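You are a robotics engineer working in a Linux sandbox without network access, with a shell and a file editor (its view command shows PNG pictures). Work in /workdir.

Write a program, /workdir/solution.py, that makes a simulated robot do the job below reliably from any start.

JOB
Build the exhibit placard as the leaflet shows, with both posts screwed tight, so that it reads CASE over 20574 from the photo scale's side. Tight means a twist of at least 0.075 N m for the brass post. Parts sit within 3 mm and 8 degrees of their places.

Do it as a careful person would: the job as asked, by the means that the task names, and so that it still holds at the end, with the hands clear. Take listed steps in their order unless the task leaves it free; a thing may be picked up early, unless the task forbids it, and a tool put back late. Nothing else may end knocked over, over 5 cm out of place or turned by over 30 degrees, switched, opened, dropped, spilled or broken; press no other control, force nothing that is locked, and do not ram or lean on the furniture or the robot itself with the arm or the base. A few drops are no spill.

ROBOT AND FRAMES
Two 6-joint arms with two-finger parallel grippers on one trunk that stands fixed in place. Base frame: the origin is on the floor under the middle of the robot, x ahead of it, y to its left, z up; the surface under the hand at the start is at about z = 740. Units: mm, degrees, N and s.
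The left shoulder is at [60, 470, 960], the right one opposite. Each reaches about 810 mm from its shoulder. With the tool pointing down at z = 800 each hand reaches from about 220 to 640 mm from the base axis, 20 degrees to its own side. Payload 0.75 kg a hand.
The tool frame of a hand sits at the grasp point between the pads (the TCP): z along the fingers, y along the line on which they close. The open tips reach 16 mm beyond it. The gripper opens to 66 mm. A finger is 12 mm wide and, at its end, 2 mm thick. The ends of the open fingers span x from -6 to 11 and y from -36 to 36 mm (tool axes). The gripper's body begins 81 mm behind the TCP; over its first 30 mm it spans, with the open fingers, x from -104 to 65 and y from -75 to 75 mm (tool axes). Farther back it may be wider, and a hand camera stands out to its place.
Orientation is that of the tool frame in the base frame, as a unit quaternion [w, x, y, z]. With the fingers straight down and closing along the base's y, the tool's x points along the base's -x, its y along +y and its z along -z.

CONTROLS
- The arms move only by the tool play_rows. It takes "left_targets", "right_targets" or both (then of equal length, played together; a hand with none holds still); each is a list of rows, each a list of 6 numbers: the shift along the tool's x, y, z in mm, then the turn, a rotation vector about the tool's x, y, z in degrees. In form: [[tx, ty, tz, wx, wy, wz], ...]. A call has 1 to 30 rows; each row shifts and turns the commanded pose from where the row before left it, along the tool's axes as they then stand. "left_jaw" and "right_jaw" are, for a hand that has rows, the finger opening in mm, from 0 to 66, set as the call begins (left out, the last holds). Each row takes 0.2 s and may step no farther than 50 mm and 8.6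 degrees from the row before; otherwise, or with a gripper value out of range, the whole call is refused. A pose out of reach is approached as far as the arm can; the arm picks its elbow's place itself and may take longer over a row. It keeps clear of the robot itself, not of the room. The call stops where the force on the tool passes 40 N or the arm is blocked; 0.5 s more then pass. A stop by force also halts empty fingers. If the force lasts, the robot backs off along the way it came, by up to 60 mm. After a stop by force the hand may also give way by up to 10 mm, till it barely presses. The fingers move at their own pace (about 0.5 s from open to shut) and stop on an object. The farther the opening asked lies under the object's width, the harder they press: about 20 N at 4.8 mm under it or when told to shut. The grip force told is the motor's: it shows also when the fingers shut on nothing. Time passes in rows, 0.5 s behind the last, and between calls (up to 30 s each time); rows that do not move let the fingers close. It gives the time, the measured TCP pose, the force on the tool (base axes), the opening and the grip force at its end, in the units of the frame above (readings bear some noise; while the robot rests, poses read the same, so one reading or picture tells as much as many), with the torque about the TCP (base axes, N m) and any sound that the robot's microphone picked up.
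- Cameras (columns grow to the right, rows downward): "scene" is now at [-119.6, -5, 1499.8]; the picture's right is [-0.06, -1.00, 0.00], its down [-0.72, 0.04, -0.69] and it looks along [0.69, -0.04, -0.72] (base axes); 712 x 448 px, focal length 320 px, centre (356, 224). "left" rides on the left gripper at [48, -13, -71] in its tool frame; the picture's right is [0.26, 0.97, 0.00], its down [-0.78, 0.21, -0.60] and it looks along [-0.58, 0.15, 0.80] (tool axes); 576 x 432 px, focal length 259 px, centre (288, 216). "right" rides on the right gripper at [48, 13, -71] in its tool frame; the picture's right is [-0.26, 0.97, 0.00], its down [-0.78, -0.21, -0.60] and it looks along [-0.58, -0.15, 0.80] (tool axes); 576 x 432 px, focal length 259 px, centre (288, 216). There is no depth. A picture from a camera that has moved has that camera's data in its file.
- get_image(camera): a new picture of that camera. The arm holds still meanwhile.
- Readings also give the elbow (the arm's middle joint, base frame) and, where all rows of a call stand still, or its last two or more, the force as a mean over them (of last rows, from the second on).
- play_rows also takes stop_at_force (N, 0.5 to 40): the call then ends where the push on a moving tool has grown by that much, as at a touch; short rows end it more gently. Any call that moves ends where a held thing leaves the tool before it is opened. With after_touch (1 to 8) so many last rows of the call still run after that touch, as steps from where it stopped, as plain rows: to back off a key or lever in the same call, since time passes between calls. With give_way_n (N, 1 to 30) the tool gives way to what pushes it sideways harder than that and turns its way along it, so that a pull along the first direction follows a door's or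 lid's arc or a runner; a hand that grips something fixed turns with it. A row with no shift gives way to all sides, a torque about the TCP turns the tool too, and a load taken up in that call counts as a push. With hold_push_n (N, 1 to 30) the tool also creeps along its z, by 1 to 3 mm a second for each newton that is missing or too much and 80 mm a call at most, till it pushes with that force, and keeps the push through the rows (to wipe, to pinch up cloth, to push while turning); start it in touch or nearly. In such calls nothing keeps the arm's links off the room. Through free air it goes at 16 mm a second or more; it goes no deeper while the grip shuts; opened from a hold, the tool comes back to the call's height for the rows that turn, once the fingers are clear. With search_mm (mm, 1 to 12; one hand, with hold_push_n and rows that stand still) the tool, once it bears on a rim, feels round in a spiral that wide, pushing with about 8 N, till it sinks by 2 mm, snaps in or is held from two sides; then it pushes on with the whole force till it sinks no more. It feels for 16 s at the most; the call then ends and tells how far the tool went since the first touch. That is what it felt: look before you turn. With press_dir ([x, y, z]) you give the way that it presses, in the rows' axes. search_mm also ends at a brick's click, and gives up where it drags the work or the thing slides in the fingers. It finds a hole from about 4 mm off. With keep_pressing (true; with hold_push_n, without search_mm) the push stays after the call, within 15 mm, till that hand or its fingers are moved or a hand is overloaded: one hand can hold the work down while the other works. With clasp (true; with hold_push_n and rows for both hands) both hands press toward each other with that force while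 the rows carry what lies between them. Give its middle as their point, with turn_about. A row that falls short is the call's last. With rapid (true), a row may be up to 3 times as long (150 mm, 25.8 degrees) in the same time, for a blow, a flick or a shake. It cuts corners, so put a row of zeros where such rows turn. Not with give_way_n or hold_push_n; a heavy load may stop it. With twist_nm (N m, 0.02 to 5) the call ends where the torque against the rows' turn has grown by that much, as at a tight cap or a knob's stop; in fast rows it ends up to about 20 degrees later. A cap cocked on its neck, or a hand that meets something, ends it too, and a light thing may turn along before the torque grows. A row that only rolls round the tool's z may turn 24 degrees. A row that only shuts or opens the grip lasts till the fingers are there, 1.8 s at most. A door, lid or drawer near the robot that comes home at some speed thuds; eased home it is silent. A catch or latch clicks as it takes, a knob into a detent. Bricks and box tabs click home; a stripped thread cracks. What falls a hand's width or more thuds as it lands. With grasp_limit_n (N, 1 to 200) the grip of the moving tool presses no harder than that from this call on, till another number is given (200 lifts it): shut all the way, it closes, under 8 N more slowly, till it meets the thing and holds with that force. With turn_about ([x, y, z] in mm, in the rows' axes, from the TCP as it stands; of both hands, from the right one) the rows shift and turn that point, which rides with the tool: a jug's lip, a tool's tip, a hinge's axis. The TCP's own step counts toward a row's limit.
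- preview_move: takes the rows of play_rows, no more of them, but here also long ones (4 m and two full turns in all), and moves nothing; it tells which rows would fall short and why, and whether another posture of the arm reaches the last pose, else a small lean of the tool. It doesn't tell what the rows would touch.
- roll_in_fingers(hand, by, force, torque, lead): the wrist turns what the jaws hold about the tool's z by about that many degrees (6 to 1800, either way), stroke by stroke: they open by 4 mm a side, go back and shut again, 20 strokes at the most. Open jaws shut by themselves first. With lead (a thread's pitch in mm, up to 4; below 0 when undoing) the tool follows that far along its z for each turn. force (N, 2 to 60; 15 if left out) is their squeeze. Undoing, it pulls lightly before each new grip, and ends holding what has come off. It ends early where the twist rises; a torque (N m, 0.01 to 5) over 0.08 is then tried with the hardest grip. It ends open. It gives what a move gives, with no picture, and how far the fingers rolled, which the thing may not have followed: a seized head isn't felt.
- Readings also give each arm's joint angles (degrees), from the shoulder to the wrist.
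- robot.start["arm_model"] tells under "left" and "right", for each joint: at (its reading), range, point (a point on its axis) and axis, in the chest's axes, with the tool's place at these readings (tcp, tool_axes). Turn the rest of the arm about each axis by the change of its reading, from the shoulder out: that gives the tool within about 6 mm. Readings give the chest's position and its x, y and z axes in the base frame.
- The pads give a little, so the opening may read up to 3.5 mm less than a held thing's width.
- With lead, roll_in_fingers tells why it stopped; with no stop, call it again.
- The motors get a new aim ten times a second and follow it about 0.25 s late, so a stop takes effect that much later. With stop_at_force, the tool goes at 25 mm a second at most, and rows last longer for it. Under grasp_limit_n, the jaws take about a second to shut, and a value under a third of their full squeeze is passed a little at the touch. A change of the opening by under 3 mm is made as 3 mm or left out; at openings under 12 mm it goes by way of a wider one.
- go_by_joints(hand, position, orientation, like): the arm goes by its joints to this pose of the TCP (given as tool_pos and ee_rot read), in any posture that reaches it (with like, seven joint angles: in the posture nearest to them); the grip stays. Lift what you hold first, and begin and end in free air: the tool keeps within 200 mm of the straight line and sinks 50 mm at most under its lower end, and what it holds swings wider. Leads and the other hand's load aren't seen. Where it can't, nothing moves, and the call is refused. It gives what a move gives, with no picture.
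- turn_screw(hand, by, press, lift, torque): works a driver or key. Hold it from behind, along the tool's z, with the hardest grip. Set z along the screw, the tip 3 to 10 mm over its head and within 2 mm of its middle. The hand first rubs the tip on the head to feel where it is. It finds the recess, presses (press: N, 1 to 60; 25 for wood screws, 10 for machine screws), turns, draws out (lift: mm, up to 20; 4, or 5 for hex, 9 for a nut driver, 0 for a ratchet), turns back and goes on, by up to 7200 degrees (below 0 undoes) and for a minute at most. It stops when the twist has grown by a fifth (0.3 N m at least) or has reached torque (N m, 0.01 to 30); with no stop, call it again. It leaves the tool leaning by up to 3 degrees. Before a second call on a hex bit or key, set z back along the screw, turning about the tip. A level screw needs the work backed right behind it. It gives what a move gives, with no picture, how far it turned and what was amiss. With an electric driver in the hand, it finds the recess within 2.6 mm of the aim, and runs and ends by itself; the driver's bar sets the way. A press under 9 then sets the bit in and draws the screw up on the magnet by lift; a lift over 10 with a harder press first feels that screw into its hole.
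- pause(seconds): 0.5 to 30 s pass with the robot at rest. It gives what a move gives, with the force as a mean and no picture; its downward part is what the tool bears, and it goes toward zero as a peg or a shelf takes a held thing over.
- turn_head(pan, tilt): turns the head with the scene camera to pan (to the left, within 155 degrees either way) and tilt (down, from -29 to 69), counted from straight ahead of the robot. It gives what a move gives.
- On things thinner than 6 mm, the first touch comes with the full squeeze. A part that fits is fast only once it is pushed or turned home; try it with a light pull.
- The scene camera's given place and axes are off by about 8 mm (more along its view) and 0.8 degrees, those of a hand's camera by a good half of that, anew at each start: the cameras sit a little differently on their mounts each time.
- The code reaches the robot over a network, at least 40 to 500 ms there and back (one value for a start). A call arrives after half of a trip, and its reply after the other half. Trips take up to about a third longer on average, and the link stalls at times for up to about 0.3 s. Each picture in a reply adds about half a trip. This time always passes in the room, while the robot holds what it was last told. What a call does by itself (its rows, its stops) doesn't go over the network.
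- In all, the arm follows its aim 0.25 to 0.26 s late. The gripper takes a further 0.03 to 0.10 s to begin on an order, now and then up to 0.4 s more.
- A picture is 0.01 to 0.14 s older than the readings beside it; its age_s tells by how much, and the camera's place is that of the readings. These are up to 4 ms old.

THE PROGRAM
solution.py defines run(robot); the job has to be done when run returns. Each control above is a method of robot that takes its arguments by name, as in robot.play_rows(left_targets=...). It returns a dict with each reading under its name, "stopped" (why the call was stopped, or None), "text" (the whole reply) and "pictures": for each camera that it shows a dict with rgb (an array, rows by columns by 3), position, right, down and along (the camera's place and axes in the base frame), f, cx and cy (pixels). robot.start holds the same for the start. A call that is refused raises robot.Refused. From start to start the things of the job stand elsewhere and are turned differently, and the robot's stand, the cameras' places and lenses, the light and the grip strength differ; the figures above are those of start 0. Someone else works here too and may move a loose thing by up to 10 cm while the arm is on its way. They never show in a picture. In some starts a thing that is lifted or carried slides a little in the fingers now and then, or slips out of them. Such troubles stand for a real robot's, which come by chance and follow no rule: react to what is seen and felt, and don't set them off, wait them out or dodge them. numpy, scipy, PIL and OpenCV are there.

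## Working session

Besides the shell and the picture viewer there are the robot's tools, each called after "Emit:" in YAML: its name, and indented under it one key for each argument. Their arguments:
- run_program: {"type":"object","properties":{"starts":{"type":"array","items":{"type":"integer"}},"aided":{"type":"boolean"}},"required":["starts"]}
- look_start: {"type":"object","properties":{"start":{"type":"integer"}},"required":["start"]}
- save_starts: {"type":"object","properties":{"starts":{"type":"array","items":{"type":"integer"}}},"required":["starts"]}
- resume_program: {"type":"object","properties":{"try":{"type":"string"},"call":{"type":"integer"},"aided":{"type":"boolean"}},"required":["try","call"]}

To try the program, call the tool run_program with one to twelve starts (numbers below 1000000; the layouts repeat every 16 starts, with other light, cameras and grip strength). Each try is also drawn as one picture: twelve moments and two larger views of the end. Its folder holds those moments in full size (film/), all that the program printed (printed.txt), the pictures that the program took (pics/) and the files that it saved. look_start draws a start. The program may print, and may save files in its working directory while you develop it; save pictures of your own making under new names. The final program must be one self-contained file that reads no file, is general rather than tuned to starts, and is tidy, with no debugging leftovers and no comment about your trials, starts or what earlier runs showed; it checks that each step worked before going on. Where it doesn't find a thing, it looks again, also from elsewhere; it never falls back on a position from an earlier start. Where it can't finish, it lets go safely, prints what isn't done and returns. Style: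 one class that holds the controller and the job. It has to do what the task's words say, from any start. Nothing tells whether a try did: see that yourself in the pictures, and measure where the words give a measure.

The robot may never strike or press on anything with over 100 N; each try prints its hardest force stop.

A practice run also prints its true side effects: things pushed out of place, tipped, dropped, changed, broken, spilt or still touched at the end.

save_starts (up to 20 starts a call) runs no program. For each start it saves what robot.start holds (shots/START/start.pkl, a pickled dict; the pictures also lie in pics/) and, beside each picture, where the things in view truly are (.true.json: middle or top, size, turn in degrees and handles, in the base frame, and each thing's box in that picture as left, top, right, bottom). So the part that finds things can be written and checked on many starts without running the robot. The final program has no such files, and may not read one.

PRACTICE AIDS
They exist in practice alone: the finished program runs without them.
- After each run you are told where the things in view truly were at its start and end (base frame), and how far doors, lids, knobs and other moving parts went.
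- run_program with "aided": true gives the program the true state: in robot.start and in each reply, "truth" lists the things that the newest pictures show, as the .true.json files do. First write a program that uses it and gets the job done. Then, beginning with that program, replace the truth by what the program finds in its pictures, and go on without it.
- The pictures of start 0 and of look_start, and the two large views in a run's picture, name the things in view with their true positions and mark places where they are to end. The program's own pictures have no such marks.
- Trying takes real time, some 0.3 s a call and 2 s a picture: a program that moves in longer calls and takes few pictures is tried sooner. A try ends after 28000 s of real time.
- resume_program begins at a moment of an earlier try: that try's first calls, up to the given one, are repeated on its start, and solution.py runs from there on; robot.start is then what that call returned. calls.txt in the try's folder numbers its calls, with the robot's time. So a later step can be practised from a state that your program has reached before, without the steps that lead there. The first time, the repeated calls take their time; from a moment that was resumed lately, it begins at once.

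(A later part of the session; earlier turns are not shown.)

```bash
cd /workdir && wc -l src/* && cat src/a_head* src/b_parts*
```

```text
   285 src/a_head.py
   185 src/b_parts.py
   174 src/c_pictures.py
   404 src/d_state.py
    80 src/e_motion.py
   121 src/f_travel.py
   110 src/f_u_survey.py
   117 src/g_plan.py
   144 src/h_handle.py
   351 src/j_steps.py
  1971 total
"""Builds the exhibit placard with two arms, in the order of the leaflet.

Lengths are in mm and angles in degrees. A pose is a 4x4 matrix, and most helpers also take
stacks of poses. A part's frame sits in the middle of its foot, with x along it, z up and its
front toward -y.
"""
import itertools
from types import SimpleNamespace as Record

import cv2
import numpy as np
from scipy.spatial.transform import Rotation

X, Y, Z = np.eye(3)
RAD = np.pi / 180


# ---------------------------------------------------------------- poses and boxes

def pose(rotation=np.eye(3), place=(0, 0, 0)):
    rotation, place = np.asarray(rotation, float), np.asarray(place, float)
    T = np.zeros(np.broadcast_shapes(rotation.shape[:-2], place.shape[:-1]) + (4, 4))
    T[..., :3, :3], T[..., :3, 3], T[..., 3, 3] = rotation, place, 1
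    return T


def shift(x=0, y=0, z=0):
    return pose(place=np.stack(np.broadcast_arrays(x, y, z), -1))


def turn(axis, angle):
    angle = np.asarray(angle, float)[..., None, None] * RAD
    cross = np.cross(np.eye(3), axis)
    return pose(np.eye(3) + np.sin(angle) * cross + (1 - np.cos(angle)) * cross @ cross)


def inv(T):
    back = np.swapaxes(T[..., :3, :3], -1, -2)
    return pose(back, -(back @ T[..., :3, 3:])[..., 0])


def apply(T, points):
    """Points (k, 3), or one point, seen from the frame in which T is given."""
    points = np.asarray(points, float)
    if points.ndim == 1:
        return T[..., :3, :3] @ points + T[..., :3, 3]
    return points @ np.swapaxes(T[..., :3, :3], -1, -2) + T[..., None, :3, 3]


def twist(v):
    """The pose for a shift and a rotation vector."""
    v = np.asarray(v, float)
    return pose(Rotation.from_rotvec(v[..., 3:] * RAD).as_matrix(), v[..., :3])


def untwist(T):
    return np.concatenate([T[..., :3, 3], Rotation.from_matrix(T[..., :3, :3]).as_rotvec() / RAD], -1)


def adjoint(T):
    """Carries a small twist from the frame T into the frame in which T is given."""
    R = T[:3, :3]
    return np.block([[R, RAD * np.cross(np.eye(3), T[:3, 3]) @ R], [np.zeros((3, 3)), R]])


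def between(A, B, shares):
    """Poses on the straight way from A to B."""
    return A @ twist(np.multiply.outer(shares, untwist(inv(A) @ B)))


def norm(v):
    return np.sqrt(np.sum(np.square(v), -1))


def unit(v):
    return v / (norm(v)[..., None] + 1e-9)


def heading(T):
    return np.arctan2(T[1, 0], T[0, 0]) / RAD


def tilt(T):
    """The angle between a pose's z and the vertical."""
    return np.arccos(np.clip(T[..., 2, 2], -1, 1)) / RAD


def grid(*values):
    """All combinations of the values, as one array for each argument."""
    return [g.ravel() for g in np.meshgrid(*values, indexing="ij")]


def boxes(*spans):
    """Frames and half sizes of boxes, each given as x0, x1, y0, y1, z0, z1."""
    spans = np.array(spans, float).reshape(-1, 3, 2)
    return pose(place=spans.mean(2)), abs(spans[..., 1] - spans[..., 0]) / 2


def moved(T, solid):
    return T @ solid[0], solid[1]


def joined(solids):
    solids = list(solids) + [boxes()]
    return np.concatenate([s[0] for s in solids]), np.concatenate([s[1] for s in solids])


def clearance(frames, halves, solid, enough=40.):
    """The least gap, up to `enough`, between each set of moving boxes (n, k) and the solid."""
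    least = np.full(len(frames), enough)
    for frame, half in zip(*solid):
        centres = (frames[..., :3, 3] - frame[:3, 3]) @ frame[:3, :3]
        n, k = np.nonzero(norm(np.maximum(abs(centres) - half, 0)) - norm(halves) < least[:, None])
        if not len(n):
            continue
        t, own = centres[n, k], halves[k]
        R = frame[:3, :3].T @ frames[n, k, :3, :3]
        size = abs(R)
        gap = np.maximum((abs(t) - half - np.einsum("nij,nj->ni", size, own)).max(1),
                         (abs(np.einsum("ni,nij->nj", t, R)) - own - half @ size).max(1))
        a, b = [1, 2, 0], [2, 0, 1]
        across = (abs(t[:, b, None] * R[:, a] - t[:, a, None] * R[:, b])
                  - half[a, None] * size[:, b] - half[b, None] * size[:, a]
                  - own[:, None, a] * size[:, :, b] - own[:, None, b] * size[:, :, a])
        across = np.where(size < .99, across / np.sqrt(np.maximum(1 - R * R, .01)), -1e3)
        np.minimum.at(least, n, np.maximum(gap, across.max((1, 2))))
    return least


def hidden(eye, points, solid, margin=0.):
    """Which points have one of the solid's boxes between them and the eye."""
    back = inv(solid[0])
    start = apply(back, eye)[:, None]
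    way = apply(back, points) - start
    way = np.where(abs(way) < 1e-6, 1e-6, way)
    reach = (solid[1] + margin)[:, None] * np.sign(way)
    enters, leaves = ((-reach - start) / way).max(2), ((reach - start) / way).min(2)
    return ((enters < leaves) & (enters > 0) & (enters < 1)).any(0)


# ---------------------------------------------------------------- the arms

HANDS = ("left", "right")
SIDE = {"left": 1, "right": -1}
OTHER = {"left": "right", "right": "left"}
DOWN = turn(Y, 180)
UPPER_ARM, FOREARM, WRIST = np.hypot(59.55, 300), 300, 199.74
ELBOW_KINK = np.arctan2(59.55, 300) / RAD
LINKS = ((Z, np.eye(4)), (Y, shift(59.55, 0, 300) @ turn(Y, -90)), (Y, shift(FOREARM)),
         (X, np.eye(4)), (Y, np.eye(4)), (X, shift(WRIST) @ turn(Y, 90)))
JOINT_RANGE = np.array([[-110, -60, 29, -130, 14, -166], [110, 67.5, 150, 130, 120, 166]])
TRIM_LIMIT = np.array([.5, .9, .8, 1, 1, 1])
OPEN = 66
PAD = np.array([3., 0, 6])
FINGER_CORNERS = np.array([[8.47, .42, 18.06], [-1.26, .05, 16.31], [15.93, 19.55, -22], [-20.85, 5.47, -37]])
FINGER_KNUCKLE = np.array([[25, 3, -36], [31, 5, -46], [25, 24, -37], [30, 27, -46], [19, 3, -28]])
FOREARM_BOX = boxes((-20, 330, -35, 35, -35, 35))


def link_frames(q):
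    """The frames that the six joints turn, then the tool's, all from the shoulder."""
    T, frames = np.eye(4), []
    for (axis, link), angle in zip(LINKS, np.moveaxis(np.asarray(q, float), -1, 0)):
        frames.append(T @ turn(axis, angle))
        T = frames[-1] @ link
    return frames + [T]


def forward(q):
    return link_frames(q)[-1]


def joint_slopes(q):
    """The twist of the tool, in its own frame, for a degree of each joint."""
    frames = link_frames(q)
    return np.array([adjoint(inv(frames[-1]) @ frame)[:, 3:] @ axis for frame, (axis, _) in zip(frames, LINKS)]).T


def inverse(T):
    """Joint angles for a tool pose given from the shoulder; a pose too far gets a straight arm."""
    wrist = T[..., :3, 3] - WRIST * T[..., :3, 2]
    far = np.clip(norm(wrist), 60, UPPER_ARM + FOREARM - 1e-6)
    swing = np.arctan2(wrist[..., 1], wrist[..., 0]) / RAD
    bend = np.arccos((far ** 2 - UPPER_ARM ** 2 - FOREARM ** 2) / (2 * UPPER_ARM * FOREARM)) / RAD
    lift = (np.arctan2(norm(wrist[..., :2]), wrist[..., 2])
            - np.arccos((UPPER_ARM ** 2 + far ** 2 - FOREARM ** 2) / (2 * UPPER_ARM * far))) / RAD
    rest = inv(turn(Z, swing) @ turn(Y, lift + bend - 90)) @ T @ turn(Y, -90)
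    return np.stack([swing, lift - ELBOW_KINK, bend + ELBOW_KINK,
                     np.arctan2(rest[..., 1, 0], -rest[..., 2, 0]) / RAD,
                     np.arccos(np.clip(rest[..., 0, 0], -1, 1)) / RAD,
                     np.arctan2(rest[..., 0, 1], rest[..., 0, 2]) / RAD], -1)


def joint_room(q):
    """How far the joints are from the nearest end of their working range."""
    return np.minimum(q - JOINT_RANGE[0], JOINT_RANGE[1] - q).min(-1)


def joint_give(q):
    """How far each joint sags under the arm's weight, and how far a command must lead it before it moves."""
    frames = link_frames(q)
    weights = apply(frames[6], -120 * Z), frames[4][:3, 3], frames[2][:3, 3]
    levers = np.array([np.cross(weights - frame[:3, 3], -Z) @ frame[:3, :3] @ axis / 100
                       for frame, (axis, _) in zip(frames, LINKS)])
    load = (levers * [[0, 0, 0], [.5, .25, .4], [.6, .4, 0], [1, 0, 0], [1, 0, 0], [0, 0, 0]]).sum(1)
    return ([0, .1, 0, 0, .1, 0] + load * [0, .25, .17, .65, .3, 0],
            [.22, .12, .34, .1, .1, .22] + abs(load) * [0, .14, .02, 0, 0, 0])


def gripper_boxes(hand, gap):
    """Boxes round the fingers, the palm and the camera in the tool's frame, for each opening."""
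    steps = ((-3, 10, 5, 8, 17), (-6, 13, 10, -2, 8), (-10, 16, 15, -12, -2), (-15, 21, 22, -26, -12),
             (-24, 31, 29, -75, -26))
    fingers = [(x0, x1, 0, s * thick, z0, z1) for x0, x1, thick, z0, z1 in steps for s in (-1, 1)]
    palm = [(-16, 35, -76, 76, -101, -75), (28, 68, -SIDE[hand], -25 * SIDE[hand], -93, -68),
            (-50, 50, -60, 60, -125, -81), (-80, -50, -46, 46, -145, -87), (-109, -80, -30, 30, -145, -93),
            (-42, 42, -42, 42, -235, -125)]
    spread = np.multiply.outer(gap, [-.5, .5] * len(steps) + [0] * len(palm))
    return moved(shift(y=spread), boxes(*fingers, *palm))


# ---------------------------------------------------------------- edge models

# Each edge has a tint: a mix of log colours that is larger inside it than outside. A grey edge may
# show by either of two mixes, as the thing can be in light or in shade.
BLUE, DARK, GOLD, WHITE, GREY = range(5)
MIXES = np.array([[-.8, 0, .8], [-.3, -.3, -.3], [0, 1, -1], [0, 0, .8]], np.float32)
TINTS = MIXES[[[BLUE, BLUE], [DARK, DARK], [GOLD, GOLD], [WHITE, WHITE], [WHITE, BLUE]]]


def edge_points(points, along, tint, face=(0, 0, 0), next_face=(0, 0, 0), radius=0.):
    """Rows of point, direction, the two faces' normals, tint and rounding.

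    An edge shows where just one of its faces is turned to the eye; one without faces always shows.
    """
    columns = [np.broadcast_to(c, points.shape) for c in (points, along, face, next_face)]
    return np.c_[np.hstack(columns), np.full(len(points), tint), np.full(len(points), radius)]


def straight(a, b, tint, step, face=(0, 0, 0), next_face=(0, 0, 0), radius=0.):
    a, b = np.array(a, float), np.array(b, float)
    count = max(2, int(norm(b - a) / step))
    shares = (np.arange(count)[:, None] + 1) / (count + 1)
    return edge_points(a + shares * (b - a), unit(b - a), tint, face, next_face, radius)


def outline(span, tint, step, radius=0.):
    """The edges of a box with rounded corners, as seen against what lies behind it."""
    (frame,), (half,) = boxes(span)
    half, rows = half - radius, []
    for i, j in ((0, 1), (1, 2), (2, 0)):
        for u, v in itertools.product((-1, 1), repeat=2):
            face, next_face = u * np.eye(3)[i], v * np.eye(3)[j]
            middle, reach = frame[:3, 3] + (face + next_face) * half, np.cross(face, next_face) * half
            rows.append(straight(middle - reach, middle + reach, tint, step, face, next_face, radius))
    return np.vstack(rows)


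def patch(middle, u, v, tint, step):
    """The edges of a flat rectangle with half sides u and v, which faces along u x v."""
    corners = [np.array(middle, float) + s * u + t * v for s, t in ((-1, -1), (1, -1), (1, 1), (-1, 1))]
    return np.vstack([straight(corners[i - 1], corners[i], tint, step, unit(np.cross(u, v))) for i in range(4)])


def ring(middle, radius, tint, count, face=Z, rim=False):
    """The edge of a flat disc, or with `rim` that of a rod's end."""
    angles = np.arange(count) * 2 * np.pi / count
    out = np.c_[np.cos(angles), np.sin(angles), np.zeros(count)]
    return edge_points(np.array(middle) + radius * out, np.cross(face, out), tint, face, out * rim)


def rod(z0, z1, radius, tint, step):
    return np.vstack([straight(a * Z, b * Z, tint, step, radius=radius) for a, b in ((z0, z1), (z1, z0))])


def finger_edges(gap):
    rows = []
    for side in (-1, 1):
        tip, heel, outer, inner = (FINGER_CORNERS + Y * gap / 2) * [1, side, 1]
        for a, b in ((tip + .6 * (outer - tip), tip), (.8 * tip + .2 * heel, .25 * tip + .75 * heel),
                     (heel, heel + .9 * (inner - heel))):
            rows.append(straight(*(a, b)[::side], DARK, 1.))
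    return np.vstack(rows)


# ---------------------------------------------------------------- the parts

TABLE = 740.
PLATE = 24.
ROW = 20.
PITCH = 48.
HOLE = 138.
FRAME = -29.
SLOT = 12.
STUB = 10.
SHOULDER = 50.
POST = 132.
THREAD = 4.
SOCKET = 22.
STORED = 30.
PAIR = 30.
TILES = ("number", "letter")
BARS = ("rail", "title", "scale")
SPREAD = 20
RELEASE = 12
RELAY = 3
AWKWARD = 7
HOVER = 16
OVER_TILES = 68
TIGHT = .075
SCALE_ROLL = 28
NUDGED = np.array([7, 7, .1, .1, .1, 4])

TEXT = {"number": "20574", "letter": "CASE"}

# The table, the wall behind it and the robot's trunk. The other kits lie at the table's two ends; they
# and the area between them are given with y counted from the middle of this kit's place.
DESK = boxes((150, 1200, -1200, 1200, 0, TABLE))
ROOM = joined([DESK, boxes((850, 1200, -1200, 1200, TABLE, 2000), (-200, 140, -560, 560, 0, 910),
                           (-200, 40, -100, 100, 910, 1600))])
KITS = boxes((150, 1200, 720, 1300, TABLE, TABLE + 80), (320, 475, 615, 720, TABLE, TABLE + 25),
             (660, 1200, 670, 1300, TABLE, TABLE + 270), (150, 1200, -1300, -620, TABLE, TABLE + 50),
             (300, 480, -620, -505, TABLE, TABLE + 50), (480, 1200, -1300, -505, TABLE, TABLE + 160))
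WORK_AREA = np.array([[215, -540], [790, 610]])


def base_edges():
    rows = [outline((-160, 160, -55, 55, 2.5, PLATE), BLUE, 5)]
    rows += [patch((PITCH * i, ROW, PLATE), 20.6 * X, 6.6 * Y, DARK, 3) for i in range(-2, 3)]
    for s in (-1, 1):
        rows += [ring((s * HOLE, ROW, PLATE), 3.2, DARK, 10), ring((s * HOLE, -35, PLATE + .5), 3.7, GOLD, 10)]
        long = outline((-100, 100, FRAME + 13 * s, FRAME + 15.8 * s, PLATE, PLATE + 4), GOLD, 5)
        short = outline((101.6 * s, 104.4 * s, FRAME - 11, FRAME + 11, PLATE, PLATE + 4), GOLD, 3)
        rows += [long[abs(long[:, 3]) > .5], short[abs(short[:, 4]) > .5]]
    return np.vstack(rows)


def rail_edges():
    return np.vstack([outline((-152, 152, -12, 12, 0, 18), BLUE, 4)]
                     + [patch((PITCH * (i - 1.5), 0, 18), 20.6 * X, 6.6 * Y, DARK, 3) for i in range(4)]
                     + [ring((s * HOLE, 0, 18), 6.8, DARK, 16) for s in (-1, 1)])


def title_edges():
    """The bar's outline, its sockets, and its two labels, which don't count in a grazing view."""
    labels = np.vstack([patch((0, 11.2 * s, 18), -126 * s * X, 14.5 * Z, WHITE, 5) for s in (-1, 1)])
    labels[:, 8] = -.25
    sockets = [ring((s * HOLE, 0, 0), 6.5, DARK, 24, -Z) for s in (-1, 1)]
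    return np.vstack([outline((-152, 152, -11, 11, 0, 36), BLUE, 3), labels] + sockets)


def scale_edges():
    squares = np.vstack([patch((x, 5 if i % 2 == 0 else -5, 16), 5 * X, 5 * Y, DARK, 3)
                         for i, x in enumerate(range(-95, 100, 10))])
    rim = outline((-100, 100, -12, 12, 0, 16), GREY, 3)
    return np.vstack([rim, squares[(abs(squares[:, 4]) > .5) & (abs(squares[:, 0]) < 99)]])


def block_edges():
    slots = [patch((x, y, 16), 21 * X, 7 * Y, DARK, 6) for x in (-58, 0, 58) for y in (-62, 0, 62)]
    return np.vstack(slots + [outline((-90, 90, -80, 80, 0, 16), GOLD, 5)])


def post_edges(foot):
    """The edges of a post that shows from the height `foot` up."""
    shoulder = ring(SHOULDER * Z, 7.9, DARK, 24, rim=True)
    shoulder = edge_points(shoulder[:, :3], -shoulder[:, 3:6], DARK, shoulder[:, 9:12])
    return np.vstack([rod(SHOULDER + 8, POST - 5, 5.6, GOLD, 3), rod(foot, SHOULDER, 7.7, GOLD, 2.5), shoulder,
                      ring(POST * Z, 3.6, GOLD, 14, rim=True), ring(foot * Z, 7.8, GOLD, 40, -Z, rim=True)])


def grips(width, along, height, spins, leans, cost=0., back=0., rest=np.eye(4)):
    """Tool poses, in a part's frame, with the pads on it as it lies in a rest. A negative lean puts the camera low."""
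    x, spin, lean = grid(along, spins, leans)
    poses = inv(rest) @ shift(x, 0, height) @ turn(Z, spin) @ turn(Y, lean) @ DOWN @ shift(*-PAD - back * Z)
    return poses, np.full(len(x), width), cost + abs(x) / 25 + np.maximum(lean, 0) / 60


def lying(span, axis, angles):
    """The poses in which a box lies on the table when it is turned about an axis."""
    (frame,), (half,) = boxes(span)
    turns = turn(axis, angles)
    return shift(z=abs(turns[:, 2, :3]) @ half) @ turns @ inv(frame)


def shape(edges, solid, colour, families=(), spins=(0, 180), rests=(np.eye(4),), passes=(), depth_doubt=.002,
          nearness=(190, 250)):
    """What is known of a kind of part.

    `colour` is the least of each mix that it has over the table, and the share of it that has them.
    `spins` are the turns that leave it the same, `rests` the ways it may lie, the usual one first, and
    `passes` the rolls at which one hand may pass it to the other. `depth_doubt` tells how well one
    picture ranges it, and `nearness` how far off to look at it.
    """
    return Record(edges=edges, solid=solid, colour=np.array(colour[:4]), fill=colour[4], spins=turn(Z, spins),
                  grips=[np.concatenate(column) for column in zip(*families)], rests=np.array(rests),
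                  passes=turn(X, passes), depth_doubt=depth_doubt, nearness=nearness)


def bar_shape(edges, length, width, height, colour, pad):
    span = (-length / 2, length / 2, -width / 2, width / 2, 0, height)
    rests = lying(span, X, [0, 90, 180, 270])
    families = [grips(width, (-22, 0, 22), pad, (0, 180), range(-35, 36, 7)),
                grips(width, (-36, 36), pad, (0, 180), range(-49, 50, 7), cost=1.5)]
    families += [grips(across, (-30, 0, 30), max(up - 11, 15), (0, 180), range(-48, 49, 16), cost=2, rest=rest)
                 for rest, (across, up) in zip(rests[1:], ((height, width), (width, height), (height, width)))]
    return shape(edges, boxes(span), colour, families, rests=rests, passes=(45, 135, 225, 315))


def tile_shape(tint, colour):
    span = (-20, 20, -6, 6, 0, 50)
    standing, flat = lying(span, Y, [0, 90, 180, 270]), lying(span, X, [90, 270])
    families = [grips(12, [0], 38, (0, 180), range(-50, 51, 10)),
                grips(12, (-9, 0, 9), 43, (0, 180), range(-60, 61, 10), cost=1),
                grips(40, [0], 38, (90, 270), range(-45, 46, 15), cost=1.5, back=2),
                grips(40, [0], 36, (90, 270), (-62, -55, 55, 62), cost=1.5, back=10)]
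    families += [grips(12, [0], pad, (0, 180), range(-50, 51, 25), cost=2, rest=rest)
                 for rest, pad in zip(standing[1:], (28, 38, 28))]
    families += [grips(40, (0,), 6, (90, 270), (-20, 0, 20), cost=back / 3 - 1, back=back, rest=rest)
                 for rest in flat for back in (9, 12)]
    return shape(outline(span, tint, 2, 1.5), boxes(span), colour, families, [0], [*standing, *flat],
                 depth_doubt=.008, nearness=(130, 170))


def post_shape(foot):
    spins = range(0, 360, 15)
    families = [grips(16, [0], 45, spins, (-30, -40, -50)), grips(11, [0], POST - 14, spins, (-50, -60), cost=1),
                grips(16, [0], 38, spins, (-52, -62, -80, -100), cost=2, back=7)]
    solid = boxes((-6, 6, -6, 6, foot - STUB, POST), (-8, 8, -8, 8, foot, SHOULDER))
    rests = [shift(z=6), shift(z=8) @ turn(Y, 91) @ shift(z=-SHOULDER)]
    return shape(post_edges(foot), solid, BRASS, families, spins, rests, (0, 0, 30, 60), .025, (150, 200))


def leaflet_shape():
    lean = turn(X, -28)
    edges = patch(apply(lean, 149 * Z), 210 * X, apply(lean, 149 * Z), WHITE, 12)
    edges = np.vstack([edges, straight(-210 * X, 210 * X, BLUE, 6, -Y)])
    return shape(edges, moved(lean, boxes((-210, 210, 0, 8, 0, 298))), PAPER)


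def pair_shape(post):
    """Two stored posts side by side."""
    sides = [shift(x) for x in (-PAIR, PAIR)]
    edges = np.vstack([np.c_[apply(side, post.edges[:, :3]), post.edges[:, 3:]] for side in sides])
    solid = joined(moved(side, (post.solid[0][:1], post.solid[1][:1])) for side in sides)
    return shape(edges, solid, BRASS, rests=post.rests[:1])


NAVY, LABELLED = (.4, -.15, -9, -9, .7), (.2, -9, -9, -9, .7)
PAPER, CHEQUERED = (.14, -9, -9, .12, .7), (.14, -9, -9, .12, .5)
YELLOW, BRASS, WOOD = (-9, -9, .42, -9, .75), (-9, -9, .2, -9, .6), (-9, -9, .07, .08, .6)
SHAPES = {
    "base": shape(base_edges(), boxes((-160, 160, -55, 55, 0, PLATE)), NAVY, nearness=(200, 280)),
    "rail": bar_shape(rail_edges(), 304, 24, 18, NAVY, 15),
    "title": bar_shape(title_edges(), 304, 22, 36, LABELLED, 25),
    "leaflet": leaflet_shape(),
    "scale": bar_shape(scale_edges(), 200, 24, 16, CHEQUERED, 19.5),
    "block": shape(block_edges(), boxes((-90, 90, -80, 80, 0, 16)), WOOD),
    "post": post_shape(STORED),
    "letter": tile_shape(GOLD, YELLOW),
    "number": tile_shape(GREY, PAPER),
}
COUNTS = {"letter": 4, "number": 5, "post": 2}
SCENERY = ("leaflet", "block")
BARE_POST, POST_PAIR = post_shape(STUB), pair_shape(SHAPES["post"])

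# The turns that leave a tile's outline the same; and where its two glyphs are: middle, right, up and height.
FLIPS = shift(z=25) @ np.array([np.eye(4), turn(Z, 180), turn(Y, 180), turn(X, 180)]) @ shift(z=-25)
MARKS = (((0, -6, 30.5), X, Z, 29), ((0, 0, 50), X, Y, 8.6))
```

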